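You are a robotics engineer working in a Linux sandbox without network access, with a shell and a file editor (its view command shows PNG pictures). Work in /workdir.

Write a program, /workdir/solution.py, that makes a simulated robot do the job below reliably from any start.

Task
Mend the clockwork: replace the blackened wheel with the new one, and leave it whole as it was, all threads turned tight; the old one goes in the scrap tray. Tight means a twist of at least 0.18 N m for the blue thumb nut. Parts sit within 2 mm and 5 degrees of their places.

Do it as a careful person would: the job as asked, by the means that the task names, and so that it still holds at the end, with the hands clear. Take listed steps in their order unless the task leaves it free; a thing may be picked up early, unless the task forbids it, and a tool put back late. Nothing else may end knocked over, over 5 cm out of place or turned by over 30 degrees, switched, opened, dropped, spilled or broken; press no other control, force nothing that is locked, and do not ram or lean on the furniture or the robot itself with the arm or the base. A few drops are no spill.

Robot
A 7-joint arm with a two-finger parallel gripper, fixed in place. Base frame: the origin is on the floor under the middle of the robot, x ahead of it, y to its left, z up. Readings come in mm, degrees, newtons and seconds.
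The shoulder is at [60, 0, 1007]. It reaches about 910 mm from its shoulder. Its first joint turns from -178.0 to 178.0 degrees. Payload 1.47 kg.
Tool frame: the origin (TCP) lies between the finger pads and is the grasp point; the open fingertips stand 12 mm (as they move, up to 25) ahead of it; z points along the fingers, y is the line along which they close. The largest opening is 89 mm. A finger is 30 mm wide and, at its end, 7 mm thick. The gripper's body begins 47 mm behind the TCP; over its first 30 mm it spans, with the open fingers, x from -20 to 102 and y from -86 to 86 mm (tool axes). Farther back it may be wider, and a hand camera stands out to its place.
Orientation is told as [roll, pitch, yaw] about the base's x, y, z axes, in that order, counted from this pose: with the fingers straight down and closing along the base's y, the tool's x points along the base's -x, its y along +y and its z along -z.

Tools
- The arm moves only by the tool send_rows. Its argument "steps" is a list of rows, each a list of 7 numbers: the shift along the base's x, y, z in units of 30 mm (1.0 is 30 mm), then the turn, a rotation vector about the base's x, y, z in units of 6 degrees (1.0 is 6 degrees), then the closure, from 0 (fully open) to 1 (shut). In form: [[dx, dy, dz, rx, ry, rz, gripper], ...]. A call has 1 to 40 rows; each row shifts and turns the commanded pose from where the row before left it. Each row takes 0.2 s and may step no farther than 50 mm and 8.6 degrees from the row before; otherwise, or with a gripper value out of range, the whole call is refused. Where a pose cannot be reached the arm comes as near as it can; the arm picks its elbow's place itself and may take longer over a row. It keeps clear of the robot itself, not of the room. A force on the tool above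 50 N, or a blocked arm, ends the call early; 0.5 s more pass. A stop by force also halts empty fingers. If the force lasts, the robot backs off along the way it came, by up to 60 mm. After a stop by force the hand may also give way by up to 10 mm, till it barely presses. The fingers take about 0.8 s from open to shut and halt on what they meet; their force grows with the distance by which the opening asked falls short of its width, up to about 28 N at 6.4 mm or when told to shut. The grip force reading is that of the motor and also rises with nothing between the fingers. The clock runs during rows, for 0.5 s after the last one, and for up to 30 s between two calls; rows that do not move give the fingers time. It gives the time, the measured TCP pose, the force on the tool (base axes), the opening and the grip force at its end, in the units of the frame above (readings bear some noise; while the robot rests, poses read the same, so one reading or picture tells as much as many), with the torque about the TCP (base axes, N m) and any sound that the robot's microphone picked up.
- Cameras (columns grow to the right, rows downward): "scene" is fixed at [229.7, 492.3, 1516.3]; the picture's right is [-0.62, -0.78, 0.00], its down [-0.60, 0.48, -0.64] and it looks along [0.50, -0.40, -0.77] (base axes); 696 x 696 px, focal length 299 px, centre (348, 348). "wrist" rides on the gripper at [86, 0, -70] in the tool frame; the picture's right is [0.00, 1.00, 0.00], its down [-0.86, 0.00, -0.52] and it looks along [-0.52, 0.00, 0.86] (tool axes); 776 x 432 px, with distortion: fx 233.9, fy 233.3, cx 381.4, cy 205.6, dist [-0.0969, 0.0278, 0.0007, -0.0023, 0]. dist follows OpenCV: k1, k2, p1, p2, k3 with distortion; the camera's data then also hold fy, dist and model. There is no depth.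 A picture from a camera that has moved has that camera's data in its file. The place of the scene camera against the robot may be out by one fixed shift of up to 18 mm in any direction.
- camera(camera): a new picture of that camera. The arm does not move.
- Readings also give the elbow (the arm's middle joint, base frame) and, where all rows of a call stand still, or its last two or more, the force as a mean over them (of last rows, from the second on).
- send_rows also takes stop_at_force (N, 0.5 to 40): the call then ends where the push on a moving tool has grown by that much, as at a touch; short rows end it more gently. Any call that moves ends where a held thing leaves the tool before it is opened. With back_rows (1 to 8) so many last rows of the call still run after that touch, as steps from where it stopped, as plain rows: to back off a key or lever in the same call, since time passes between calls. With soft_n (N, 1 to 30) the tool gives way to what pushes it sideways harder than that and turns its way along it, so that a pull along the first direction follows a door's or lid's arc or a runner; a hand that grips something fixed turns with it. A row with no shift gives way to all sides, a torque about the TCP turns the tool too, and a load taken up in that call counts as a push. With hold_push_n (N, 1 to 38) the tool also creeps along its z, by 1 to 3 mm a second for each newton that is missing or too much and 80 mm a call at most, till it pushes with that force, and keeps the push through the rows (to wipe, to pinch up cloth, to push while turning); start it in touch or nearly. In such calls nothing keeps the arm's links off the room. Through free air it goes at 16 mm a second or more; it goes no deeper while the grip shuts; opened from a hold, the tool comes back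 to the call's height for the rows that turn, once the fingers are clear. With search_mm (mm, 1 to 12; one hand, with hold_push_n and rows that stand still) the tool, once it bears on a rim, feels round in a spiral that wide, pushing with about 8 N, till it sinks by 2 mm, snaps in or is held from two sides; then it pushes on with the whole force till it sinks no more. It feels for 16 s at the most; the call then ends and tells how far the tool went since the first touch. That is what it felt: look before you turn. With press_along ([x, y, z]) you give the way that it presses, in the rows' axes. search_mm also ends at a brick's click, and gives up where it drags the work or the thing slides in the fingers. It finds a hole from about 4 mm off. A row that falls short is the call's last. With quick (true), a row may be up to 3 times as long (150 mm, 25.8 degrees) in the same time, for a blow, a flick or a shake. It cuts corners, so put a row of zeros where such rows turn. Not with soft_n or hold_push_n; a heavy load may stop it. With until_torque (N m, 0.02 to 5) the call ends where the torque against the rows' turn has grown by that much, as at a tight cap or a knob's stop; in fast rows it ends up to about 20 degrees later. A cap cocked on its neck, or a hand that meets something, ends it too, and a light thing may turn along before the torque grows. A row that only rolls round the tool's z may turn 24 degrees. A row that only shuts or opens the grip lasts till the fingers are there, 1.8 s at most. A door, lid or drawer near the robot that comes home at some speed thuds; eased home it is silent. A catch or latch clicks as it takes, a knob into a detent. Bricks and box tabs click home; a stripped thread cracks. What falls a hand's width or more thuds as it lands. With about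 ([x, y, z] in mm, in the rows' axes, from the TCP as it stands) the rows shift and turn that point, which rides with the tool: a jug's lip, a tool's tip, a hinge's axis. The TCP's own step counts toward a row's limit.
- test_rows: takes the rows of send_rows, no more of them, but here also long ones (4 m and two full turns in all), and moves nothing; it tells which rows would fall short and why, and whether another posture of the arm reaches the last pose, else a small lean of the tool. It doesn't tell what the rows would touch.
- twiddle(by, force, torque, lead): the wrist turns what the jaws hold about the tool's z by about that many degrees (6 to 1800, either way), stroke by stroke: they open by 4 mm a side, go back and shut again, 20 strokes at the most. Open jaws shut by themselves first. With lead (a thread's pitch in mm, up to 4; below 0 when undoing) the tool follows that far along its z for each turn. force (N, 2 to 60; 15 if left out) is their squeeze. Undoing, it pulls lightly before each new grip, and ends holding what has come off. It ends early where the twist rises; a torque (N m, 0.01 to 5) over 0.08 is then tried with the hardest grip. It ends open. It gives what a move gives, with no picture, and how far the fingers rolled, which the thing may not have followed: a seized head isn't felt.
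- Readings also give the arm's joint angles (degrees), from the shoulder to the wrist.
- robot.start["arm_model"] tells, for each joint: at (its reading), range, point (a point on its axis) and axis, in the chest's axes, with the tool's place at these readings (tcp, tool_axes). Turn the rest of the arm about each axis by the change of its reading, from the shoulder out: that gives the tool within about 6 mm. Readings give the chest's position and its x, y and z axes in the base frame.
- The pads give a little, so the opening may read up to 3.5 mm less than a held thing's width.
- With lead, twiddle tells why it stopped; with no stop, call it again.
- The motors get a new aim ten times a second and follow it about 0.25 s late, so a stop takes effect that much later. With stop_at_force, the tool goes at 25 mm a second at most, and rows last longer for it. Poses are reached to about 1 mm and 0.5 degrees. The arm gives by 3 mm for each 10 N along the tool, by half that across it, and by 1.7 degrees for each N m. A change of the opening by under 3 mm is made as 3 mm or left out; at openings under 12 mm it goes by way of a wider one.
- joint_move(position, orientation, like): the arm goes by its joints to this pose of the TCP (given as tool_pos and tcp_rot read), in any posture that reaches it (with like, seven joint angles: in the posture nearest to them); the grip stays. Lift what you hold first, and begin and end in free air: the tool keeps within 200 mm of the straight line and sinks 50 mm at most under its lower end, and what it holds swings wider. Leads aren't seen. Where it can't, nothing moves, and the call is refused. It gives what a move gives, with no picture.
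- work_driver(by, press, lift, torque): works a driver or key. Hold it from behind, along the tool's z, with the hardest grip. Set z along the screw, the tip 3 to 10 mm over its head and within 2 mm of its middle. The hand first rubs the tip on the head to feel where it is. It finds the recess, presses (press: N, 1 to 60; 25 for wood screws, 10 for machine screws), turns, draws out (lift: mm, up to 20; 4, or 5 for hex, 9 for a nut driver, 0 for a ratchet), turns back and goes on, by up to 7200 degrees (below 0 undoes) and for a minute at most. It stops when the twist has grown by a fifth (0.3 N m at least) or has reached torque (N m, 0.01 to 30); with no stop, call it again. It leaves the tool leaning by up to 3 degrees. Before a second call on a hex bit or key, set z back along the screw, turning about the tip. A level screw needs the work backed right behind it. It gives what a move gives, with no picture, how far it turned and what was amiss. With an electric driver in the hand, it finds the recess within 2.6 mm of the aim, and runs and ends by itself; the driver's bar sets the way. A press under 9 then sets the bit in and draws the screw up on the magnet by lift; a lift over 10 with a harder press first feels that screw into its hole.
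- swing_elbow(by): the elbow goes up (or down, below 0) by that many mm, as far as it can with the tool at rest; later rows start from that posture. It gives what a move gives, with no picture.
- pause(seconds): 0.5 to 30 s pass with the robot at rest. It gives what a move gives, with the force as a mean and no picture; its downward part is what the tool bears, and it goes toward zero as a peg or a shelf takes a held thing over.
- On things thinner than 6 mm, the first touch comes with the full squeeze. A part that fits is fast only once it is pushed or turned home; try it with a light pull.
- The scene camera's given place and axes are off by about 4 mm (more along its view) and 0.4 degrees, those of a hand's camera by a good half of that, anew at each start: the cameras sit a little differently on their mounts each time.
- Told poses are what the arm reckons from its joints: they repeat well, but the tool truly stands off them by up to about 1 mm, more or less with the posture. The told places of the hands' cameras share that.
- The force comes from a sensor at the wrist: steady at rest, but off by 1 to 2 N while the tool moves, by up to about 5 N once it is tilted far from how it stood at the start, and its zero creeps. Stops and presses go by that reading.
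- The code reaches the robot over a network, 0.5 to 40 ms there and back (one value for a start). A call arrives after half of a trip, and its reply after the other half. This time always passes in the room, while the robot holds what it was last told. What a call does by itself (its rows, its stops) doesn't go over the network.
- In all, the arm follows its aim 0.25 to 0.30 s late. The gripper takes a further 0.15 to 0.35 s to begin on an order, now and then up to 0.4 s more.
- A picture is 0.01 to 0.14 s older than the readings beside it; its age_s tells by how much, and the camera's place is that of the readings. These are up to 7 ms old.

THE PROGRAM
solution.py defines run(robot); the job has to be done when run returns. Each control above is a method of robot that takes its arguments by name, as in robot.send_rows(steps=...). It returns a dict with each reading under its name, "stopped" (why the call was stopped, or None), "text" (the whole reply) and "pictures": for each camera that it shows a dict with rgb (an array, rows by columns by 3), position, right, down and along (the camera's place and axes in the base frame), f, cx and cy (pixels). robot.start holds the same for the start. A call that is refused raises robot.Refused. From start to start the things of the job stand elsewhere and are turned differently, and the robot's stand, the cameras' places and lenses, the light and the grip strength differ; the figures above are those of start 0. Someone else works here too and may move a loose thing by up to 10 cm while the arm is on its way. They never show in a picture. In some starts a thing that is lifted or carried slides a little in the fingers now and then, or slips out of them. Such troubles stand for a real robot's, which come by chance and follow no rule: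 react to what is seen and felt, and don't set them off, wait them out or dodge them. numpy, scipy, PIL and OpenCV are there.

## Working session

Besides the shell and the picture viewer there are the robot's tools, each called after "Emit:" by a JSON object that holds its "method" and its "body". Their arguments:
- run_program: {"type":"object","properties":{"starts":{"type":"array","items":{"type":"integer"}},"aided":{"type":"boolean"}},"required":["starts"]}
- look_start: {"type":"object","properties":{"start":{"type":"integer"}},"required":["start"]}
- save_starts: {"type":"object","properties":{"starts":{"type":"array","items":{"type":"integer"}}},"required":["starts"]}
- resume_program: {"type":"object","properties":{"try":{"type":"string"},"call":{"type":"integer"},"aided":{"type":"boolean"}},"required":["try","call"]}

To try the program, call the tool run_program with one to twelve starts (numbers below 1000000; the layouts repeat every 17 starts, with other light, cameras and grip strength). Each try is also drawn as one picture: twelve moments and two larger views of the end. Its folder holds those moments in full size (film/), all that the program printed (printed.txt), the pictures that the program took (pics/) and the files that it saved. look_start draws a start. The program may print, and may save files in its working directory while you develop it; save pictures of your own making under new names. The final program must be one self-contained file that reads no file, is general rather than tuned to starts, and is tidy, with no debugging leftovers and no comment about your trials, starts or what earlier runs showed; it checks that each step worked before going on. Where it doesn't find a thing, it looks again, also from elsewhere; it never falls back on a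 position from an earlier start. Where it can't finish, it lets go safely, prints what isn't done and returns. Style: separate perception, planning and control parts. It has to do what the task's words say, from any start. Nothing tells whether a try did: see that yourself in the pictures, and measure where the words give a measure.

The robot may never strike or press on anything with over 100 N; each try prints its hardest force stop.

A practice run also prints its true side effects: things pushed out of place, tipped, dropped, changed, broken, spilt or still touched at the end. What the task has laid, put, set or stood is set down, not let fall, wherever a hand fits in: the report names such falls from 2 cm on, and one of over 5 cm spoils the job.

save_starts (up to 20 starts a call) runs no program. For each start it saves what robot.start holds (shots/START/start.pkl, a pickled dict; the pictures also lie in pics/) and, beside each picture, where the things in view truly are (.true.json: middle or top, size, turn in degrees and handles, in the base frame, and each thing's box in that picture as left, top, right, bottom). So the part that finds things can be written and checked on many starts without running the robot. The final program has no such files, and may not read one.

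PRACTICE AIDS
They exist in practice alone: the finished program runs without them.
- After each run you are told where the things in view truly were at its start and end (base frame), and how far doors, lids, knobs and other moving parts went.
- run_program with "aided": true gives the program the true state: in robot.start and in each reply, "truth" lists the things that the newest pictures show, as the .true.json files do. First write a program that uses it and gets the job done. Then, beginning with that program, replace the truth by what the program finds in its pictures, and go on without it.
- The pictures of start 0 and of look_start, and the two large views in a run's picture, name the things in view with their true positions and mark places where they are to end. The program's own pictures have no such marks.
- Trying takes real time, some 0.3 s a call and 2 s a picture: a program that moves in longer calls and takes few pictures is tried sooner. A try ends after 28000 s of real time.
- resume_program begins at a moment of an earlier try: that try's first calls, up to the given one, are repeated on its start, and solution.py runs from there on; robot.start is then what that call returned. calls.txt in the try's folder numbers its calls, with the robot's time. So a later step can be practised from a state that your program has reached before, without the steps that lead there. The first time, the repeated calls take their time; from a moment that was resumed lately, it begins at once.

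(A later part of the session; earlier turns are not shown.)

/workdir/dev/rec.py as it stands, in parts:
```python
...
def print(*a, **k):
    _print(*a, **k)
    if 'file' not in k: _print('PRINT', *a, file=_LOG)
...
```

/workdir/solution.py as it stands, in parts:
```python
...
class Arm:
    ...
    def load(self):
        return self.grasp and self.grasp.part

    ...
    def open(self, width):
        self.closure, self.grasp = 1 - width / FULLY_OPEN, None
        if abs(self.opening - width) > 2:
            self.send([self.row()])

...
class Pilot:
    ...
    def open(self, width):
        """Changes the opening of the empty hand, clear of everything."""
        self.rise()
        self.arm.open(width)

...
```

Emit:
{"method": "run_program", "body": {"starts": [312,313,314,315,316,317,318,319,320,321,322,323], "aided": false}}

```text
start 312: the program ran to its end; ended at 1167 s after 723 calls; force stops 0; side effects: none; picture: runs/024_start312/film.png
truly, at the start (base frame, mm): clockwork plate middle [629.0, 172.0, 817.0], turned -94.0 degrees; new wheel middle [519.0, 304.0, 795.0], turned 33.0 degrees; copper third wheel middle [599.0, 174.0, 821.0], turned -94.0 degrees; silver escape wheel middle [596.0, 142.0, 821.0], turned -94.0 degrees; brass bridge middle [599.0, 174.0, 841.0], turned -94.0 degrees; blue thumb nut middle [604.0, 246.0, 851.0], turned -94.0 degrees; blue thumb nut middle [593.0, 103.0, 851.0], turned -94.0 degrees; blackened wheel middle [601.0, 206.0, 821.0], turned -94.0 degrees; clock scrap top [375.0, 410.0, 784.0], turned -45.0 degrees; wheel stand middle [435.0, 308.0, 791.0], turned -135.0 degrees; scrap tray middle [375.0, 410.0, 791.0], turned -45.0 degrees; small motor middle [668.0, 371.0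, 798.0], turned -45.0 degrees; relay middle [598.0, 470.0, 790.0], turned -30.0 degrees; capacitor middle [647.0, 435.0, 795.0], turned -45.0 degrees; flux remover pad middle [364.0, 576.0, 795.0], turned -45.0 degrees
truly, at the end (base frame, mm): clockwork plate middle [626.0, 171.0, 817.0], turned -94.0 degrees; new wheel middle [599.0, 206.0, 821.0], turned -50.0 degrees; copper third wheel middle [596.0, 173.0, 821.0], turned -97.0 degrees; silver escape wheel middle [594.0, 142.0, 821.0], turned -94.0 degrees; brass bridge middle [596.0, 174.0, 841.0], turned -95.0 degrees; blue thumb nut middle [602.0, 246.0, 851.0], turned 24.0 degrees; blue thumb nut middle [591.0, 102.0, 851.0], turned -104.0 degrees; blackened wheel middle [374.0, 411.0, 799.0], turned -15.0 degrees; clock scrap top [375.0, 410.0, 784.0], turned -45.0 degrees; scrap tray middle [375.0, 410.0, 791.0], turned -45.0 degrees; flux remover pad middle [364.0, 576.0, 795.0], turned -45.0 degrees; wheel stand middle [435.0, 308.0, 791.0], turned -135.0 degrees; sponge middle [209.0, 562.0, 796.0], turned -25.0 degrees; relay middle [598.0, 470.0, 790.0], turned -30.0 degrees; suspect relay middle [583.0, 541.0, 790.0], turned -55.0 degrees; faulty circuit board middle [481.0, 651.0, 790.0], turned -45.0 degrees
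truly, parts that move: battery tester test key slides from 0 (shut) to 3 (open) mm: -0 at the start, -0 to -0 on the way, -0 at the end; parts meter test key slides from 0 (shut) to 3 (open) mm: -0 at the start, -0 to -0 on the way, -0 at the end; repair bench left top drawer slides from 0 (shut) to 384 (open) mm: 0 at the start, 0 to 0 on the way, 0 at the end
Setback: the first thumb nut slipped out of the fingers.
Setback: the new wheel is not where it was.
Setback: the first thumb nut is not where it was.
Setback: the first thumb nut slipped out of the fingers.
The first thumb nut took a twist of 0.38 N m.
The second thumb nut took a twist of 0.33 N m.
The clockwork is mended, and the blackened wheel lies in the scrap tray.

start 313: the program ran to its end; ended at 1012 s after 643 calls; force stops 0; side effects: none; picture: runs/024_start313/film.png
truly, at the start (base frame, mm): clockwork plate middle [714.0, 115.0, 817.0], turned -76.0 degrees; new wheel middle [525.0, 157.0, 795.0], turned 37.0 degrees; copper third wheel middle [684.0, 108.0, 821.0], turned -76.0 degrees; silver escape wheel middle [692.0, 77.0, 821.0], turned -76.0 degrees; brass bridge middle [684.0, 108.0, 841.0], turned -76.0 degrees; blue thumb nut middle [667.0, 178.0, 851.0], turned -76.0 degrees; blue thumb nut middle [701.0, 38.0, 851.0], turned -76.0 degrees; blackened wheel middle [677.0, 140.0, 821.0], turned -76.0 degrees; clock scrap top [445.0, 339.0, 784.0], turned -45.0 degrees; wheel stand middle [506.0, 237.0, 791.0], turned -135.0 degrees
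truly, at the end (base frame, mm): clockwork plate middle [713.0, 115.0, 817.0], turned -76.0 degrees; new wheel middle [676.0, 139.0, 821.0], turned 14.0 degrees; copper third wheel middle [684.0, 108.0, 821.0], turned -76.0 degrees; silver escape wheel middle [692.0, 77.0, 821.0], turned -74.0 degrees; brass bridge middle [683.0, 108.0, 841.0], turned -76.0 degrees; blue thumb nut middle [667.0, 178.0, 851.0], turned -98.0 degrees; blue thumb nut middle [701.0, 38.0, 851.0], turned 44.0 degrees; blackened wheel middle [445.0, 340.0, 799.0], turned -30.0 degrees; clock scrap top [446.0, 340.0, 784.0], turned -45.0 degrees; scrap tray middle [446.0, 340.0, 791.0], turned -45.0 degrees; flux remover pad middle [435.0, 506.0, 795.0], turned -45.0 degrees; wheel stand middle [506.0, 237.0, 791.0], turned -135.0 degrees; sponge middle [279.0, 491.0, 796.0], turned -25.0 degrees; relay middle [668.0, 400.0, 790.0], turned -30.0 degrees; suspect relay middle [654.0, 470.0, 790.0], turned -55.0 degrees; faulty circuit board middle [551.0, 580.0, 790.0], turned -45.0 degrees
truly, parts that move: parts meter test key slides from 0 (shut) to 3 (open) mm: -0 at the start, -0 to -0 on the way, -0 at the end; battery tester test key slides from 0 (shut) to 3 (open) mm: -0 at the start, -0 to -0 on the way, -0 at the end
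Setback: the blackened wheel slipped out of the fingers.
The first thumb nut took a twist of 0.36 N m.
The second thumb nut took a twist of 0.29 N m.
The clockwork is mended, and the blackened wheel lies in the scrap tray.

start 314: the program ran to its end; ended at 1270 s after 776 calls; force stops 0; side effects: none; picture: runs/024_start314/film.png
truly, at the start (base frame, mm): clockwork plate middle [659.0, 127.0, 817.0], turned -38.0 degrees; new wheel middle [530.0, 213.0, 795.0], turned 104.0 degrees; copper third wheel middle [641.0, 103.0, 821.0], turned -38.0 degrees; silver escape wheel middle [666.0, 83.0, 821.0], turned -38.0 degrees; brass bridge middle [641.0, 103.0, 841.0], turned -38.0 degrees; blue thumb nut middle [584.0, 147.0, 851.0], turned -38.0 degrees; blue thumb nut middle [698.0, 59.0, 851.0], turned -38.0 degrees; blackened wheel middle [616.0, 123.0, 821.0], turned -38.0 degrees; clock scrap top [410.0, 375.0, 784.0], turned -45.0 degrees
truly, at the end (base frame, mm): clockwork plate middle [659.0, 128.0, 817.0], turned -38.0 degrees; new wheel middle [615.0, 124.0, 821.0], turned 107.0 degrees; copper third wheel middle [641.0, 104.0, 821.0], turned 141.0 degrees; silver escape wheel middle [666.0, 85.0, 821.0], turned -36.0 degrees; brass bridge middle [641.0, 104.0, 841.0], turned -37.0 degrees; blue thumb nut middle [584.0, 148.0, 851.0], turned -45.0 degrees; blue thumb nut middle [698.0, 60.0, 851.0], turned 84.0 degrees; blackened wheel middle [411.0, 375.0, 799.0], turned -29.0 degrees; clock scrap top [410.0, 375.0, 784.0], turned -45.0 degrees; scrap tray middle [410.0, 375.0, 791.0], turned -45.0 degrees; flux remover pad middle [400.0, 541.0, 795.0], turned -45.0 degrees; wheel stand middle [470.0, 272.0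, 791.0], turned -135.0 degrees; sponge middle [244.0, 527.0, 796.0], turned -25.0 degrees; relay middle [633.0, 435.0, 790.0], turned -30.0 degrees; suspect relay middle [619.0, 506.0, 790.0], turned -55.0 degrees; faulty circuit board middle [516.0, 615.0, 790.0], turned -45.0 degrees
truly, parts that move: battery tester test key slides from 0 (shut) to 3 (open) mm: -0 at the start, -0 to -0 on the way, -0 at the end; parts meter test key slides from 0 (shut) to 3 (open) mm: -0 at the start, -0 to -0 on the way, -0 at the end
Setback: the copper wheel slipped out of the fingers.
Setback: the first thumb nut slipped out of the fingers.
The first thumb nut took a twist of 0.28 N m.
The second thumb nut took a twist of 0.34 N m.
The clockwork is mended, and the blackened wheel lies in the scrap tray.

start 315: the program ran to its end; ended at 1117 s after 719 calls; force stops 0; side effects: none; picture: runs/024_start315/film.png
truly, at the start (base frame, mm): clockwork plate middle [705.0, -20.0, 817.0], turned -2.0 degrees; new wheel middle [516.0, 48.0, 796.0], turned -124.0 degrees; copper third wheel middle [704.0, -50.0, 821.0], turned -2.0 degrees; silver escape wheel middle [736.0, -52.0, 821.0], turned -2.0 degrees; brass bridge middle [704.0, -50.0, 841.0], turned -2.0 degrees; blue thumb nut middle [632.0, -48.0, 851.0], turned -2.0 degrees; blue thumb nut middle [776.0, -53.0, 851.0], turned -2.0 degrees; blackened wheel middle [672.0, -49.0, 821.0], turned -2.0 degrees; clock scrap top [442.0, 173.0, 784.0], turned -37.0 degrees; scrap tray middle [442.0, 173.0, 791.0], turned -37.0 degrees; wheel stand middle [506.0, 96.0, 791.0], turned -135.0 degrees; flux remover pad middle [435.0, 364.0, 795.0], turned -45.0 degrees; sponge middle [279.0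, 350.0, 796.0], turned -25.0 degrees; relay middle [668.0, 258.0, 790.0], turned -30.0 degrees; suspect relay middle [654.0, 329.0, 790.0], turned -55.0 degrees; capacitor middle [718.0, 223.0, 795.0], turned -45.0 degrees
truly, at the end (base frame, mm): clockwork plate middle [703.0, -21.0, 817.0], turned -2.0 degrees; new wheel middle [670.0, -49.0, 821.0], turned -61.0 degrees; copper third wheel middle [702.0, -50.0, 821.0], turned 0.0 degrees; silver escape wheel middle [734.0, -52.0, 821.0], turned -18.0 degrees; brass bridge middle [703.0, -50.0, 841.0], turned -2.0 degrees; blue thumb nut middle [630.0, -49.0, 851.0], turned -9.0 degrees; blue thumb nut middle [774.0, -53.0, 851.0], turned -14.0 degrees; blackened wheel middle [443.0, 174.0, 799.0], turned -29.0 degrees; clock scrap top [442.0, 173.0, 784.0], turned -37.0 degrees; relay middle [668.0, 258.0, 790.0], turned -30.0 degrees; scrap tray middle [442.0, 173.0, 791.0], turned -37.0 degrees; suspect relay middle [654.0, 329.0, 790.0], turned -55.0 degrees; flux remover pad middle [435.0, 364.0, 795.0], turned -45.0 degrees; wheel stand middle [506.0, 96.0, 791.0], turned -135.0 degrees; capacitor middle [718.0, 223.0, 795.0], turned -45.0 degrees; faulty circuit board middle [551.0, 439.0, 790.0], turned -45.0 degrees
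truly, parts that move: battery tester test key slides from 0 (shut) to 3 (open) mm: -0 at the start, -0 to -0 on the way, -0 at the end; repair bench left top drawer slides from 0 (shut) to 384 (open) mm: 0 at the start, 0 to 0 on the way, 0 at the end; parts meter test key slides from 0 (shut) to 3 (open) mm: -0 at the start, -0 to -0 on the way, -0 at the end
The first thumb nut took a twist of 0.32 N m.
The second thumb nut took a twist of 0.37 N m.
The clockwork is mended, and the blackened wheel lies in the scrap tray.

start 316: the program ran to its end; ended at 1053 s after 652 calls; force stops 0; side effects: none; picture: runs/024_start316/film.png
truly, at the start (base frame, mm): clockwork plate middle [673.0, 119.0, 817.0], turned -24.0 degrees; new wheel middle [547.0, 296.0, 795.0], turned -35.0 degrees; copper third wheel middle [661.0, 92.0, 821.0], turned -24.0 degrees; silver escape wheel middle [690.0, 79.0, 821.0], turned -24.0 degrees; brass bridge middle [661.0, 92.0, 841.0], turned -24.0 degrees; blue thumb nut middle [595.0, 120.0, 851.0], turned -24.0 degrees; blue thumb nut middle [727.0, 63.0, 851.0], turned -24.0 degrees; blackened wheel middle [632.0, 104.0, 821.0], turned -24.0 degrees; clock scrap top [445.0, 339.0, 784.0], turned -45.0 degrees; wheel stand middle [506.0, 237.0, 791.0], turned -135.0 degrees; scrap tray middle [445.0, 339.0, 791.0], turned -45.0 degrees
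truly, at the end (base frame, mm): clockwork plate middle [671.0, 118.0, 817.0], turned -24.0 degrees; new wheel middle [630.0, 103.0, 821.0], turned -21.0 degrees; copper third wheel middle [659.0, 91.0, 821.0], turned 10.0 degrees; silver escape wheel middle [688.0, 78.0, 821.0], turned -24.0 degrees; brass bridge middle [659.0, 90.0, 841.0], turned -24.0 degrees; blue thumb nut middle [593.0, 119.0, 851.0], turned -44.0 degrees; blue thumb nut middle [725.0, 62.0, 851.0], turned -26.0 degrees; blackened wheel middle [446.0, 340.0, 799.0], turned -30.0 degrees; clock scrap top [445.0, 340.0, 784.0], turned -45.0 degrees; scrap tray middle [445.0, 340.0, 791.0], turned -45.0 degrees; flux remover pad middle [435.0, 506.0, 795.0], turned -45.0 degrees; wheel stand middle [506.0, 237.0, 791.0], turned -135.0 degrees; sponge middle [279.0, 491.0, 796.0], turned -25.0 degrees; relay middle [668.0, 400.0, 790.0], turned -30.0 degrees; suspect relay middle [654.0, 470.0, 790.0], turned -55.0 degrees; faulty circuit board middle [551.0, 580.0, 790.0], turned -45.0 degrees
truly, parts that move: parts meter test key slides from 0 (shut) to 3 (open) mm: -0 at the start, -0 to -0 on the way, -0 at the end; battery tester test key slides from 0 (shut) to 3 (open) mm: -0 at the start, -0 to -0 on the way, -0 at the end; repair bench left top drawer slides from 0 (shut) to 384 (open) mm: 0 at the start, 0 to 0 on the way, 0 at the end
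Setback: the copper wheel is not where it was.
The first thumb nut took a twist of 0.35 N m.
The second thumb nut took a twist of 0.34 N m.
The clockwork is mended, and the blackened wheel lies in the scrap tray.

start 317: the program ran to its end; ended at 1206 s after 767 calls; force stops 0; side effects: none; picture: runs/024_start317/film.png
truly, at the start (base frame, mm): clockwork plate middle [667.0, -21.0, 817.0], turned -21.0 degrees; new wheel middle [559.0, 146.0, 795.0], turned -145.0 degrees; copper third wheel middle [656.0, -49.0, 821.0], turned -21.0 degrees; silver escape wheel middle [686.0, -60.0, 821.0], turned -21.0 degrees; brass bridge middle [656.0, -49.0, 841.0], turned -21.0 degrees; blue thumb nut middle [589.0, -22.0, 851.0], turned -21.0 degrees; blue thumb nut middle [723.0, -75.0, 851.0], turned -21.0 degrees; blackened wheel middle [626.0, -37.0, 821.0], turned -21.0 degrees; clock scrap top [445.0, 198.0, 784.0], turned -45.0 degrees; scrap tray middle [445.0, 198.0, 791.0], turned -45.0 degrees; flux remover pad middle [435.0, 364.0, 795.0], turned -45.0 degrees; sponge middle [279.0, 350.0, 796.0], turned -25.0 degrees; wheel stand middle [506.0, 96.0, 791.0], turned -135.0 degrees; solder reel middle [392.0, 477.0, 794.0], turned -45.0 degrees; faulty circuit board middle [551.0, 439.0, 790.0], turned -45.0 degrees; silicone mat middle [551.0, 439.0, 782.0], turned -45.0 degrees
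truly, at the end (base frame, mm): clockwork plate middle [665.0, -21.0, 817.0], turned -22.0 degrees; new wheel middle [624.0, -37.0, 821.0], turned -110.0 degrees; copper third wheel middle [653.0, -49.0, 821.0], turned -22.0 degrees; silver escape wheel middle [683.0, -61.0, 821.0], turned -22.0 degrees; brass bridge middle [655.0, -49.0, 841.0], turned -22.0 degrees; blue thumb nut middle [587.0, -22.0, 851.0], turned -81.0 degrees; blue thumb nut middle [721.0, -76.0, 851.0], turned -43.0 degrees; blackened wheel middle [446.0, 197.0, 799.0], turned -45.0 degrees; clock scrap top [446.0, 198.0, 784.0], turned -45.0 degrees; scrap tray middle [446.0, 198.0, 791.0], turned -45.0 degrees; flux remover pad middle [435.0, 364.0, 795.0], turned -45.0 degrees; suspect relay middle [654.0, 329.0, 790.0], turned -55.0 degrees; relay middle [668.0, 258.0, 790.0], turned -30.0 degrees; wheel stand middle [506.0, 96.0, 791.0], turned -135.0 degrees; faulty circuit board middle [551.0, 439.0, 790.0], turned -45.0 degrees; silicone mat middle [551.0, 439.0, 782.0], turned -45.0 degrees
truly, parts that move: parts meter test key slides from 0 (shut) to 3 (open) mm: -0 at the start, -0 to -0 on the way, -0 at the end; battery tester test key slides from 0 (shut) to 3 (open) mm: -0 at the start, -0 to -0 on the way, -0 at the end
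Setback: the first thumb nut slipped out of the fingers.
The first thumb nut took a twist of 0.37 N m.
Setback: the second thumb nut slipped out of the fingers.
The second thumb nut took a twist of 0.38 N m.
The clockwork is mended, and the blackened wheel lies in the scrap tray.

start 318: the program ran to its end; ended at 1116 s after 709 calls; force stops 0; side effects: none; picture: runs/024_start318/film.png
truly, at the start (base frame, mm): clockwork plate middle [717.0, 174.0, 817.0], turned -37.0 degrees; new wheel middle [604.0, 301.0, 795.0], turned 46.0 degrees; copper third wheel middle [700.0, 150.0, 821.0], turned -37.0 degrees; silver escape wheel middle [725.0, 131.0, 821.0], turned -37.0 degrees; brass bridge middle [700.0, 150.0, 841.0], turned -37.0 degrees; blue thumb nut middle [642.0, 193.0, 851.0], turned -37.0 degrees; blue thumb nut middle [758.0, 107.0, 851.0], turned -37.0 degrees; blackened wheel middle [674.0, 169.0, 821.0], turned -37.0 degrees; clock scrap top [445.0, 339.0, 784.0], turned -45.0 degrees
truly, at the end (base frame, mm): clockwork plate middle [717.0, 173.0, 817.0], turned -36.0 degrees; new wheel middle [674.0, 168.0, 821.0], turned 40.0 degrees; copper third wheel middle [699.0, 149.0, 821.0], turned -47.0 degrees; silver escape wheel middle [725.0, 130.0, 821.0], turned -35.0 degrees; brass bridge middle [699.0, 149.0, 841.0], turned -36.0 degrees; blue thumb nut middle [641.0, 192.0, 851.0], turned -38.0 degrees; blue thumb nut middle [757.0, 106.0, 851.0], turned 48.0 degrees; blackened wheel middle [446.0, 340.0, 799.0], turned -30.0 degrees; clock scrap top [445.0, 340.0, 784.0], turned -45.0 degrees; scrap tray middle [445.0, 340.0, 791.0], turned -45.0 degrees; flux remover pad middle [435.0, 506.0, 795.0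], turned -45.0 degrees; wheel stand middle [506.0, 237.0, 791.0], turned -135.0 degrees; sponge middle [279.0, 491.0, 796.0], turned -25.0 degrees; relay middle [668.0, 400.0, 790.0], turned -30.0 degrees; suspect relay middle [654.0, 470.0, 790.0], turned -55.0 degrees; faulty circuit board middle [551.0, 580.0, 790.0], turned -45.0 degrees
truly, parts that move: parts meter test key slides from 0 (shut) to 3 (open) mm: -0 at the start, -0 to -0 on the way, -0 at the end; battery tester test key slides from 0 (shut) to 3 (open) mm: -0 at the start, -0 to -0 on the way, -0 at the end; repair bench left top drawer slides from 0 (shut) to 384 (open) mm: 0 at the start, 0 to 0 on the way, 0 at the end
Setback: the new wheel is not where it was.
The first thumb nut took a twist of 0.34 N m.
The second thumb nut took a twist of 0.36 N m.
The clockwork is mended, and the blackened wheel lies in the scrap tray.

start 319: the program ran to its end; ended at 983 s after 642 calls; force stops 0; side effects: none; picture: runs/024_start319/film.png
truly, at the start (base frame, mm): clockwork plate middle [735.0, 62.0, 817.0], turned -25.0 degrees; new wheel middle [562.0, 129.0, 795.0], turned 139.0 degrees; copper third wheel middle [722.0, 35.0, 821.0], turned -25.0 degrees; silver escape wheel middle [751.0, 21.0, 821.0], turned -25.0 degrees; brass bridge middle [722.0, 35.0, 841.0], turned -25.0 degrees; blue thumb nut middle [657.0, 65.0, 851.0], turned -25.0 degrees; blue thumb nut middle [788.0, 5.0, 851.0], turned -25.0 degrees; blackened wheel middle [693.0, 48.0, 821.0], turned -25.0 degrees; clock scrap top [410.0, 304.0, 784.0], turned -45.0 degrees
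truly, at the end (base frame, mm): clockwork plate middle [733.0, 63.0, 817.0], turned -24.0 degrees; new wheel middle [691.0, 48.0, 821.0], turned 167.0 degrees; copper third wheel middle [721.0, 35.0, 821.0], turned -24.0 degrees; silver escape wheel middle [750.0, 22.0, 821.0], turned -22.0 degrees; brass bridge middle [721.0, 35.0, 841.0], turned -24.0 degrees; blue thumb nut middle [655.0, 64.0, 851.0], turned -31.0 degrees; blue thumb nut middle [787.0, 6.0, 851.0], turned -30.0 degrees; blackened wheel middle [410.0, 304.0, 799.0], turned -30.0 degrees; clock scrap top [410.0, 304.0, 784.0], turned -45.0 degrees; scrap tray middle [410.0, 304.0, 791.0], turned -45.0 degrees; flux remover pad middle [400.0, 470.0, 795.0], turned -45.0 degrees; wheel stand middle [470.0, 202.0, 791.0], turned -135.0 degrees; suspect relay middle [619.0, 435.0, 790.0], turned -55.0 degrees; relay middle [633.0, 364.0, 790.0], turned -30.0 degrees; faulty circuit board middle [516.0, 544.0, 790.0], turned -45.0 degrees; silicone mat middle [516.0, 544.0, 782.0], turned -45.0 degrees
truly, parts that move: parts meter test key slides from 0 (shut) to 3 (open) mm: -0 at the start, -0 to -0 on the way, -0 at the end; battery charger power switch slides from 0 (shut) to 12 (open) mm: 0 at the start, 0 to 0 on the way, 0 at the end; battery tester test key slides from 0 (shut) to 3 (open) mm: -0 at the start, -0 to -0 on the way, -0 at the end
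The first thumb nut took a twist of 0.39 N m.
The second thumb nut took a twist of 0.31 N m.
The clockwork is mended, and the blackened wheel lies in the scrap tray.

start 320: the program ran to its end; ended at 946 s after 616 calls; force stops 0; side effects: none; picture: runs/024_start320/film.png
truly, at the start (base frame, mm): clockwork plate middle [723.0, 154.0, 817.0], turned -94.0 degrees; new wheel middle [593.0, 350.0, 795.0], turned 165.0 degrees; copper third wheel middle [693.0, 156.0, 821.0], turned -94.0 degrees; silver escape wheel middle [690.0, 124.0, 821.0], turned -94.0 degrees; brass bridge middle [693.0, 156.0, 841.0], turned -94.0 degrees; blue thumb nut middle [698.0, 228.0, 851.0], turned -94.0 degrees; blue thumb nut middle [687.0, 84.0, 851.0], turned -94.0 degrees; blackened wheel middle [695.0, 188.0, 821.0], turned -94.0 degrees; clock scrap top [445.0, 410.0, 784.0], turned -45.0 degrees; wheel stand middle [506.0, 308.0, 791.0], turned -135.0 degrees; scrap tray middle [445.0, 410.0, 791.0], turned -45.0 degrees
truly, at the end (base frame, mm): clockwork plate middle [722.0, 154.0, 817.0], turned -94.0 degrees; new wheel middle [695.0, 188.0, 821.0], turned 111.0 degrees; copper third wheel middle [692.0, 157.0, 821.0], turned -93.0 degrees; silver escape wheel middle [690.0, 125.0, 821.0], turned -94.0 degrees; brass bridge middle [693.0, 157.0, 841.0], turned -95.0 degrees; blue thumb nut middle [698.0, 228.0, 851.0], turned 33.0 degrees; blue thumb nut middle [687.0, 85.0, 851.0], turned -103.0 degrees; blackened wheel middle [447.0, 410.0, 799.0], turned -30.0 degrees; clock scrap top [445.0, 410.0, 784.0], turned -45.0 degrees; scrap tray middle [445.0, 410.0, 791.0], turned -45.0 degrees; wheel stand middle [506.0, 308.0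, 791.0], turned -135.0 degrees; flux remover pad middle [435.0, 576.0, 795.0], turned -45.0 degrees; sponge middle [279.0, 562.0, 796.0], turned -25.0 degrees; relay middle [668.0, 470.0, 790.0], turned -30.0 degrees; suspect relay middle [654.0, 541.0, 790.0], turned -55.0 degrees; solder reel middle [392.0, 690.0, 794.0], turned -45.0 degrees
truly, parts that move: parts meter test key slides from 0 (shut) to 3 (open) mm: -0 at the start, -0 to -0 on the way, -0 at the end; battery tester test key slides from 0 (shut) to 3 (open) mm: -0 at the start, -0 to -0 on the way, -0 at the end
The first thumb nut took a twist of 0.34 N m.
The second thumb nut took a twist of 0.36 N m.
The clockwork is mended, and the blackened wheel lies in the scrap tray.

start 321: the program ran to its end; ended at 1164 s after 735 calls; force stops 0; side effects: none; picture: runs/024_start321/film.png
truly, at the start (base frame, mm): clockwork plate middle [698.0, 78.0, 817.0], turned -18.0 degrees; new wheel middle [634.0, 272.0, 795.0], turned -67.0 degrees; copper third wheel middle [688.0, 50.0, 821.0], turned -18.0 degrees; silver escape wheel middle [719.0, 39.0, 821.0], turned -18.0 degrees; brass bridge middle [688.0, 50.0, 841.0], turned -18.0 degrees; blue thumb nut middle [620.0, 72.0, 851.0], turned -18.0 degrees; blue thumb nut middle [757.0, 27.0, 851.0], turned -18.0 degrees; blackened wheel middle [658.0, 60.0, 821.0], turned -18.0 degrees; clock scrap top [481.0, 304.0, 784.0], turned -45.0 degrees; scrap tray middle [481.0, 304.0, 791.0], turned -45.0 degrees; wheel stand middle [541.0, 202.0, 791.0], turned -135.0 degrees; sponge middle [315.0, 456.0, 796.0], turned -25.0 degrees; flux remover pad middle [470.0, 470.0, 795.0], turned -45.0 degrees; relay middle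 [704.0, 364.0, 790.0], turned -30.0 degrees; solder reel middle [428.0, 583.0, 794.0], turned -45.0 degrees; suspect relay middle [689.0, 435.0, 790.0], turned -55.0 degrees
truly, at the end (base frame, mm): clockwork plate middle [698.0, 78.0, 817.0], turned -18.0 degrees; new wheel middle [659.0, 60.0, 821.0], turned -47.0 degrees; copper third wheel middle [689.0, 49.0, 821.0], turned 57.0 degrees; silver escape wheel middle [719.0, 39.0, 821.0], turned -19.0 degrees; brass bridge middle [689.0, 50.0, 841.0], turned -18.0 degrees; blue thumb nut middle [620.0, 72.0, 851.0], turned -23.0 degrees; blue thumb nut middle [757.0, 27.0, 851.0], turned -52.0 degrees; blackened wheel middle [482.0, 304.0, 799.0], turned -30.0 degrees; clock scrap top [481.0, 304.0, 784.0], turned -45.0 degrees; scrap tray middle [481.0, 304.0, 791.0], turned -45.0 degrees; flux remover pad middle [470.0, 470.0, 795.0], turned -45.0 degrees; wheel stand middle [541.0, 202.0, 791.0], turned -135.0 degrees; sponge middle [315.0, 456.0, 796.0], turned -25.0 degrees; relay middle [704.0, 364.0, 790.0], turned -30.0 degrees; suspect relay middle [689.0, 435.0, 790.0], turned -55.0 degrees; faulty circuit board middle [587.0, 545.0, 790.0], turned -45.0 degrees
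truly, parts that move: parts meter test key slides from 0 (shut) to 3 (open) mm: -0 at the start, -0 to -0 on the way, -0 at the end; battery tester test key slides from 0 (shut) to 3 (open) mm: -0 at the start, -0 to -0 on the way, -0 at the end; repair bench left top drawer slides from 0 (shut) to 384 (open) mm: 0 at the start, 0 to 0 on the way, 0 at the end
Setback: the copper wheel is not where it was.
The first thumb nut took a twist of 0.33 N m.
The second thumb nut took a twist of 0.34 N m.
The clockwork is mended, and the blackened wheel lies in the scrap tray.

start 322: the program ran to its end; ended at 1206 s after 720 calls; force stops 0; side effects: none; picture: runs/024_start322/film.png
truly, at the start (base frame, mm): clockwork plate middle [737.0, 178.0, 817.0], turned -14.0 degrees; new wheel middle [595.0, 394.0, 795.0], turned 20.0 degrees; copper third wheel middle [730.0, 149.0, 821.0], turned -14.0 degrees; silver escape wheel middle [761.0, 141.0, 821.0], turned -14.0 degrees; brass bridge middle [730.0, 149.0, 841.0], turned -14.0 degrees; blue thumb nut middle [660.0, 167.0, 851.0], turned -14.0 degrees; blue thumb nut middle [799.0, 131.0, 851.0], turned -14.0 degrees; blackened wheel middle [699.0, 157.0, 821.0], turned -14.0 degrees; clock scrap top [445.0, 410.0, 784.0], turned -45.0 degrees
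truly, at the end (base frame, mm): clockwork plate middle [737.0, 178.0, 817.0], turned -14.0 degrees; new wheel middle [698.0, 157.0, 821.0], turned 32.0 degrees; copper third wheel middle [729.0, 149.0, 821.0], turned -13.0 degrees; silver escape wheel middle [760.0, 141.0, 821.0], turned -14.0 degrees; brass bridge middle [730.0, 149.0, 841.0], turned -14.0 degrees; blue thumb nut middle [660.0, 167.0, 851.0], turned -13.0 degrees; blue thumb nut middle [799.0, 131.0, 851.0], turned -68.0 degrees; blackened wheel middle [447.0, 409.0, 799.0], turned -30.0 degrees; clock scrap top [447.0, 409.0, 784.0], turned -45.0 degrees; scrap tray middle [447.0, 409.0, 791.0], turned -45.0 degrees; wheel stand middle [506.0, 308.0, 791.0], turned -135.0 degrees; flux remover pad middle [435.0, 576.0, 795.0], turned -45.0 degrees; sponge middle [279.0, 562.0, 796.0], turned -25.0 degrees; relay middle [668.0, 470.0, 790.0], turned -30.0 degrees; suspect relay middle [654.0, 541.0, 790.0], turned -55.0 degrees; solder reel middle [392.0, 690.0, 794.0], turned -45.0 degrees
truly, parts that move: parts meter test key slides from 0 (shut) to 3 (open) mm: -0 at the start, -0 to -0 on the way, -0 at the end; repair bench left top drawer slides from 0 (shut) to 384 (open) mm: 0 at the start, 0 to 0 on the way, 0 at the end; battery tester test key slides from 0 (shut) to 3 (open) mm: -0 at the start, -0 to -0 on the way, -0 at the end
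Setback: the clockwork did not slide all the way.
Setback: the copper wheel slipped out of the fingers.
Setback: the copper wheel is not where it was.
The first thumb nut took a twist of 0.35 N m.
The second thumb nut took a twist of 0.41 N m.
The clockwork is mended, and the blackened wheel lies in the scrap tray.

start 323: the program ran to its end; ended at 954 s after 614 calls; force stops 0; side effects: none; picture: runs/024_start323/film.png
truly, at the start (base frame, mm): clockwork plate middle [636.0, 194.0, 817.0], turned -51.0 degrees; new wheel middle [541.0, 354.0, 795.0], turned 154.0 degrees; copper third wheel middle [612.0, 175.0, 821.0], turned -51.0 degrees; silver escape wheel middle [633.0, 150.0, 821.0], turned -51.0 degrees; brass bridge middle [612.0, 175.0, 841.0], turned -51.0 degrees; blue thumb nut middle [567.0, 231.0, 851.0], turned -51.0 degrees; blue thumb nut middle [658.0, 119.0, 851.0], turned -51.0 degrees; blackened wheel middle [592.0, 200.0, 821.0], turned -51.0 degrees; clock scrap top [375.0, 410.0, 784.0], turned -45.0 degrees; wheel stand middle [435.0, 308.0, 791.0], turned -135.0 degrees; scrap tray middle [375.0, 410.0, 791.0], turned -45.0 degrees; small motor middle [668.0, 371.0, 798.0], turned -45.0 degrees; capacitor middle [647.0, 435.0, 795.0], turned -45.0 degrees; relay middle [597.0, 470.0, 790.0], turned -30.0 degrees; double-a battery middle [763.0, 311.0, 787.0], turned -45.0 degrees
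truly, at the end (base frame, mm): clockwork plate middle [631.0, 192.0, 817.0], turned -51.0 degrees; new wheel middle [587.0, 198.0, 821.0], turned 130.0 degrees; copper third wheel middle [607.0, 173.0, 821.0], turned -51.0 degrees; silver escape wheel middle [628.0, 148.0, 821.0], turned -51.0 degrees; brass bridge middle [608.0, 173.0, 841.0], turned -52.0 degrees; blue thumb nut middle [562.0, 229.0, 851.0], turned 62.0 degrees; blue thumb nut middle [653.0, 117.0, 851.0], turned -58.0 degrees; blackened wheel middle [375.0, 411.0, 799.0], turned -15.0 degrees; clock scrap top [375.0, 410.0, 784.0], turned -45.0 degrees; scrap tray middle [375.0, 410.0, 791.0], turned -45.0 degrees; flux remover pad middle [364.0, 576.0, 795.0], turned -45.0 degrees; wheel stand middle [435.0, 308.0, 791.0], turned -135.0 degrees; sponge middle [208.0, 562.0, 796.0], turned -25.0 degrees; relay middle [597.0, 470.0, 790.0], turned -30.0 degrees; suspect relay middle [583.0, 541.0, 790.0], turned -55.0 degrees; faulty circuit board middle [481.0, 651.0, 790.0], turned -45.0 degrees
truly, parts that move: parts meter test key slides from 0 (shut) to 3 (open) mm: -0 at the start, -0 to -0 on the way, -0 at the end; battery tester test key slides from 0 (shut) to 3 (open) mm: -0 at the start, -0 to -0 on the way, -0 at the end
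The first thumb nut took a twist of 0.39 N m.
The second thumb nut took a twist of 0.43 N m.
The clockwork is mended, and the blackened wheel lies in the scrap tray.
```

```bash
cd /workdir; md5sum solution.py; cmp solution.py runs/024_start312/solution.py && echo same
python - <<'EOF'
import numpy as np,pickle,glob
# true end positions as reported: plate(x,y,yaw), new, copper, silver, bridge, nut, nut
E={312:[(626,171,-94),(599,206),(596,173),(594,142),(596,174),(602,246),(591,102)],
313:[(713,115,-76),(676,139),(684,108),(692,77),(683,108),(667,178),(701,38)],
314:[(659,128,-38),(615,124),(641,104),(666,85),(641,104),(584,148),(698,60)],
315:[(703,-21,-2),(670,-49),(702,-50),(734,-52),(703,-50),(630,-49),(774,-53)],
316:[(671,118,-24),(630,103),(659,91),(688,78),(659,90),(593,119),(725,62)],
317:[(665,-21,-22),(624,-37),(653,-49),(683,-61),(655,-49),(587,-22),(721,-76)],
318:[(717,173,-36),(674,168),(699,149),(725,130),(699,149),(641,192),(757,106)],
319:[(733,63,-24),(691,48),(721,35),(750,22),(721,35),(655,64),(787,6)],
320:[(722,154,-94),(695,188),(692,157),(690,125),(693,157),(698,228),(687,85)],
321:[(698,78,-18),(659,60),(689,49),(719,39),(689,50),(620,72),(757,27)],
322:[(737,178,-14),(698,157),(729,149),(760,141),(730,149),(660,167),(799,131)],
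323:[(631,192,-51),(587,198),(607,173),(628,148),(608,173),(562,229),(653,117)]}
for s,(P,*Q) in E.items():
    a=np.radians(P[2]); R=np.array([[np.cos(a),-np.sin(a)],[np.sin(a),np.cos(a)]])
    seats=np.array([(x,-30) for x in (-32,0,32,0,-72,72)])@R.T+P[:2]
    print(s,np.linalg.norm(seats-Q,axis=1).round(1))
for s in (417,416,418):
    print(s)
    for f in sorted(glob.glob(f'/workdir/runs/023_start{s}/v*.pkl'))[-34:]:
        v=pickle.load(open(f,'rb')); T=v.get('truth',[]); p=[t for t in T if 'clockwork plate' in t['name']]
        if p:
            n=[(round(t['yaw']-p[0]['yaw']),t['tilt']) for t in sorted(T,key=lambda t:t.get('centre',[0])[0]) if 'thumb nut' in t['name'] and t['centre'][2]==851]
            if n: print('  ',f[-8:-4],v['tag'][:34],p[0]['centre'],n,[t['tilt'] for t in T if ('wheel' in t['name'] or 'bridge' in t['name']) and 'tilt' in t and 'stand' not in t['name']])
EOF
```

```text
6625924aa19408abc19947e9ba319aef  solution.py
same
312 [1.2 0.1 0.8 0.9 1.4 0.7]
313 [0.3 0.3 0.5 0.9 0.7 0.3]
314 [0.3 0.6 0.4 0.6 0.7 0.7]
315 [0.9 1.  0.1 1.4 0.5 0.5]
316 [0.7 0.5 0.4 0.6 0.9 0.8]
317 [0.2 0.8 0.5 1.3 0.2 0.5]
318 [0.7 0.5 0.3 0.5 1.  0.7]
319 [0.8 0.6 0.6 0.6 0.9 0.5]
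320 [0.7 0.9 0.8 1.3 0.9 0.7]
321 [1.  0.5 0.6 0.6 0.4 0.3]
322 [0.8 0.8 0.8 0.3 0.7 0.8]
323 [0.5 0.7 0.3 0.3 0.4 0.2]
417
   v093 look<check_clock<check [673.0, -18.0, 817.0] [(-14, 0)] [0, 0, 0, 180, 0]
   v094 look<check<pick_up [673.0, -18.0, 817.0] [(-14, 0)] [0, 0, 0, 180, 0]
   v095 look<check_clock<insert [673.0, -18.0, 817.0] [(-14, 0)] [0, 0, 0, 180, 0]
   v096 look<check_clock<check [673.0, -18.0, 817.0] [(-14, 0), (-50, 0)] [0, 0, 0, 180, 0]
   v097 look<check_clock<grip_on_pin [673.0, -18.0, 817.0] [(-14, 0), (-50, 0)] [0, 0, 0, 180, 0]
   v098 look<check_clock<slide_clock [704.0, -19.0, 817.0] [(-14, 0), (-50, 0)] [0, 0, 0, 180, 0]
   v099 look<check<make_sure_of [704.0, -19.0, 817.0] [(-14, 0), (-50, 0)] [0, 0, 0, 180, 0]
   v100 look<views_from<look_from [704.0, -19.0, 817.0] [(-14, 0), (-50, 0)] [0, 0, 0, 180, 0]
   v101 look<views_from<look_from [704.0, -19.0, 817.0] [(-14, 0), (-50, 0)] [0, 0, 0, 180, 0]
   v102 look<views_from<look_from [704.0, -19.0, 817.0] [(-14, 0), (-50, 0)] [0, 0, 0, 180, 0]
   v103 look<views_from<look_from [704.0, -19.0, 817.0] [(-14, 0), (-50, 0)] [0, 0, 0, 180, 0]
   v104 look<views_from<look_from [704.0, -19.0, 817.0] [(-14, 0), (-50, 0)] [0, 0, 0, 180, 0]
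   v105 look<views_from<look_from [704.0, -19.0, 817.0] [(-14, 0), (-50, 0)] [0, 0, 0, 180, 0]
   v106 look<check<make_sure_of [704.0, -19.0, 817.0] [(-14, 0), (-50, 0)] [0, 0, 0, 180, 0]
   v107 look<views_from<look_from [704.0, -19.0, 817.0] [(-14, 0), (-50, 0)] [0, 0, 0, 180, 0]
   v108 look<views_from<look_from [704.0, -19.0, 817.0] [(-14, 0), (-50, 0)] [0, 0, 0, 180, 0]
   v109 look<views_from<look_from [704.0, -19.0, 817.0] [(-14, 0), (-50, 0)] [0, 0, 0, 180, 0]
   v110 look<views_from<look_from [704.0, -19.0, 817.0] [(-14, 0), (-50, 0)] [0, 0, 0, 180, 0]
   v111 look<views_from<look_from [704.0, -19.0, 817.0] [(-14, 0), (-50, 0)] [0, 0, 0, 180, 0]
   v112 look<views_from<look_from [704.0, -19.0, 817.0] [(-14, 0), (-50, 0)] [0, 0, 0, 180, 0]
416
   v082 look<set_down<park [661.0, 145.0, 817.0] [(-8, 0)] [0, 0, 0, 0, 0]
   v083 look<views_from<look_from [661.0, 145.0, 817.0] [(-8, 0)] [0, 0, 0, 0, 0]
   v084 look<views_from<look_from [661.0, 145.0, 817.0] [(-8, 0)] [0, 0, 0, 0, 0]
   v085 look<views_from<look_from [661.0, 145.0, 817.0] [(-8, 0)] [0, 0, 0, 0, 0]
   v086 look<check<pick_up [661.0, 145.0, 817.0] [(-8, 0)] [0, 0, 0, 0, 0]
   v087 look<set_down<park [661.0, 145.0, 817.0] [(-8, 0)] [0, 0, 0, 0, 0]
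   v088 look<views_from<look_from [661.0, 145.0, 817.0] [(-8, 0)] [0, 0, 0, 0, 0]
   v089 look<views_from<look_from [661.0, 145.0, 817.0] [(-8, 0)] [0, 0, 0, 0, 0]
   v090 look<views_from<look_from [661.0, 145.0, 817.0] [(-8, 0)] [0, 0, 0, 0, 0]
   v091 look<check<pick_up [661.0, 145.0, 817.0] [(-8, 0)] [0, 0, 0, 0, 0]
   v092 look<check_clock<insert [661.0, 145.0, 817.0] [(-8, 0)] [0, 0, 0, 0, 0]
   v093 look<check_clock<check [661.0, 145.0, 817.0] [(-8, 0), (217, 0)] [0, 0, 0, 0, 0]
   v094 look<check_clock<grip_on_pin [661.0, 145.0, 817.0] [(-8, 0), (217, 0)] [0, 0, 0, 0, 0]
   v095 look<check_clock<slide_clock [659.0, 127.0, 817.0] [(-8, 0), (216, 0)] [0, 0, 0, 0, 0]
   v096 look<check<make_sure_of [659.0, 127.0, 817.0] [(-8, 0), (216, 0)] [0, 0, 0, 0, 0]
   v097 look<views_from<look_from [659.0, 127.0, 817.0] [(-8, 0), (216, 0)] [0, 0, 0, 0, 0]
   v098 look<views_from<look_from [659.0, 127.0, 817.0] [(-8, 0), (216, 0)] [0, 0, 0, 0, 0]
   v099 look<views_from<look_from [659.0, 127.0, 817.0] [(-8, 0), (216, 0)] [0, 0, 0, 0, 0]
   v100 look<views_from<look_from [659.0, 127.0, 817.0] [(-8, 0), (216, 0)] [0, 0, 0, 0, 0]
   v101 look<views_from<look_from [659.0, 127.0, 817.0] [(-8, 0), (216, 0)] [0, 0, 0, 0, 0]
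   v102 look<views_from<look_from [659.0, 127.0, 817.0] [(-8, 0), (216, 0)] [0, 0, 0, 0, 0]
   v103 look<check<make_sure_of [659.0, 127.0, 817.0] [(-8, 0), (216, 0)] [0, 0, 0, 0, 0]
   v104 look<views_from<look_from [659.0, 127.0, 817.0] [(-8, 0), (216, 0)] [0, 0, 0, 0, 0]
   v105 look<views_from<look_from [659.0, 127.0, 817.0] [(-8, 0), (216, 0)] [0, 0, 0, 0, 0]
   v106 look<views_from<look_from [659.0, 127.0, 817.0] [(-8, 0), (216, 0)] [0, 0, 0, 0, 0]
   v107 look<views_from<look_from [659.0, 127.0, 817.0] [(-8, 0), (216, 0)] [0, 0, 0, 0, 0]
   v108 look<views_from<look_from [659.0, 127.0, 817.0] [(-8, 0), (216, 0)] [0, 0, 0, 0, 0]
   v109 look<views_from<look_from [659.0, 127.0, 817.0] [(-8, 0), (216, 0)] [0, 0, 0, 0, 0]
418
   v083 look<check_clock<check [670.0, 117.0, 817.0] [(-3, 0)] [0, 0, 0, 0, 0]
   v084 look<check<pick_up [670.0, 117.0, 817.0] [(-3, 0)] [0, 0, 0, 0, 0]
   v085 look<check_clock<insert [670.0, 117.0, 817.0] [(-3, 0)] [0, 0, 0, 0, 0]
   v086 look<check_clock<check [670.0, 117.0, 817.0] [(-2, 0), (-4, 0)] [0, 0, 0, 0, 0]
   v087 look<check<make_sure_of [670.0, 117.0, 817.0] [(-2, 0), (-4, 0)] [0, 0, 0, 0, 0]
   v088 look<views_from<look_from [670.0, 117.0, 817.0] [(-2, 0), (-4, 0)] [0, 0, 0, 0, 0]
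   v089 look<views_from<look_from [670.0, 117.0, 817.0] [(-2, 0), (-4, 0)] [0, 0, 0, 0, 0]
   v090 look<views_from<look_from [670.0, 117.0, 817.0] [(-2, 0), (-4, 0)] [0, 0, 0, 0, 0]
   v091 look<views_from<look_from [670.0, 117.0, 817.0] [(-2, 0), (-4, 0)] [0, 0, 0, 0, 0]
   v092 look<views_from<look_from [670.0, 117.0, 817.0] [(-2, 0), (-4, 0)] [0, 0, 0, 0, 0]
   v093 look<views_from<look_from [670.0, 117.0, 817.0] [(-2, 0), (-4, 0)] [0, 0, 0, 0, 0]
   v094 look<check<make_sure_of [670.0, 117.0, 817.0] [(-2, 0), (-4, 0)] [0, 0, 0, 0, 0]
   v095 look<views_from<look_from [670.0, 117.0, 817.0] [(-2, 0), (-4, 0)] [0, 0, 0, 0, 0]
   v096 look<views_from<look_from [670.0, 117.0, 817.0] [(-2, 0), (-4, 0)] [0, 0, 0, 0, 0]
   v097 look<views_from<look_from [670.0, 117.0, 817.0] [(-2, 0), (-4, 0)] [0, 0, 0, 0, 0]
   v098 look<views_from<look_from [670.0, 117.0, 817.0] [(-2, 0), (-4, 0)] [0, 0, 0, 0, 0]
   v099 look<views_from<look_from [670.0, 117.0, 817.0] [(-2, 0), (-4, 0)] [0, 0, 0, 0, 0]
   v100 look<views_from<look_from [670.0, 117.0, 817.0] [(-2, 0), (-4, 0)] [0, 0, 0, 0, 0]
```

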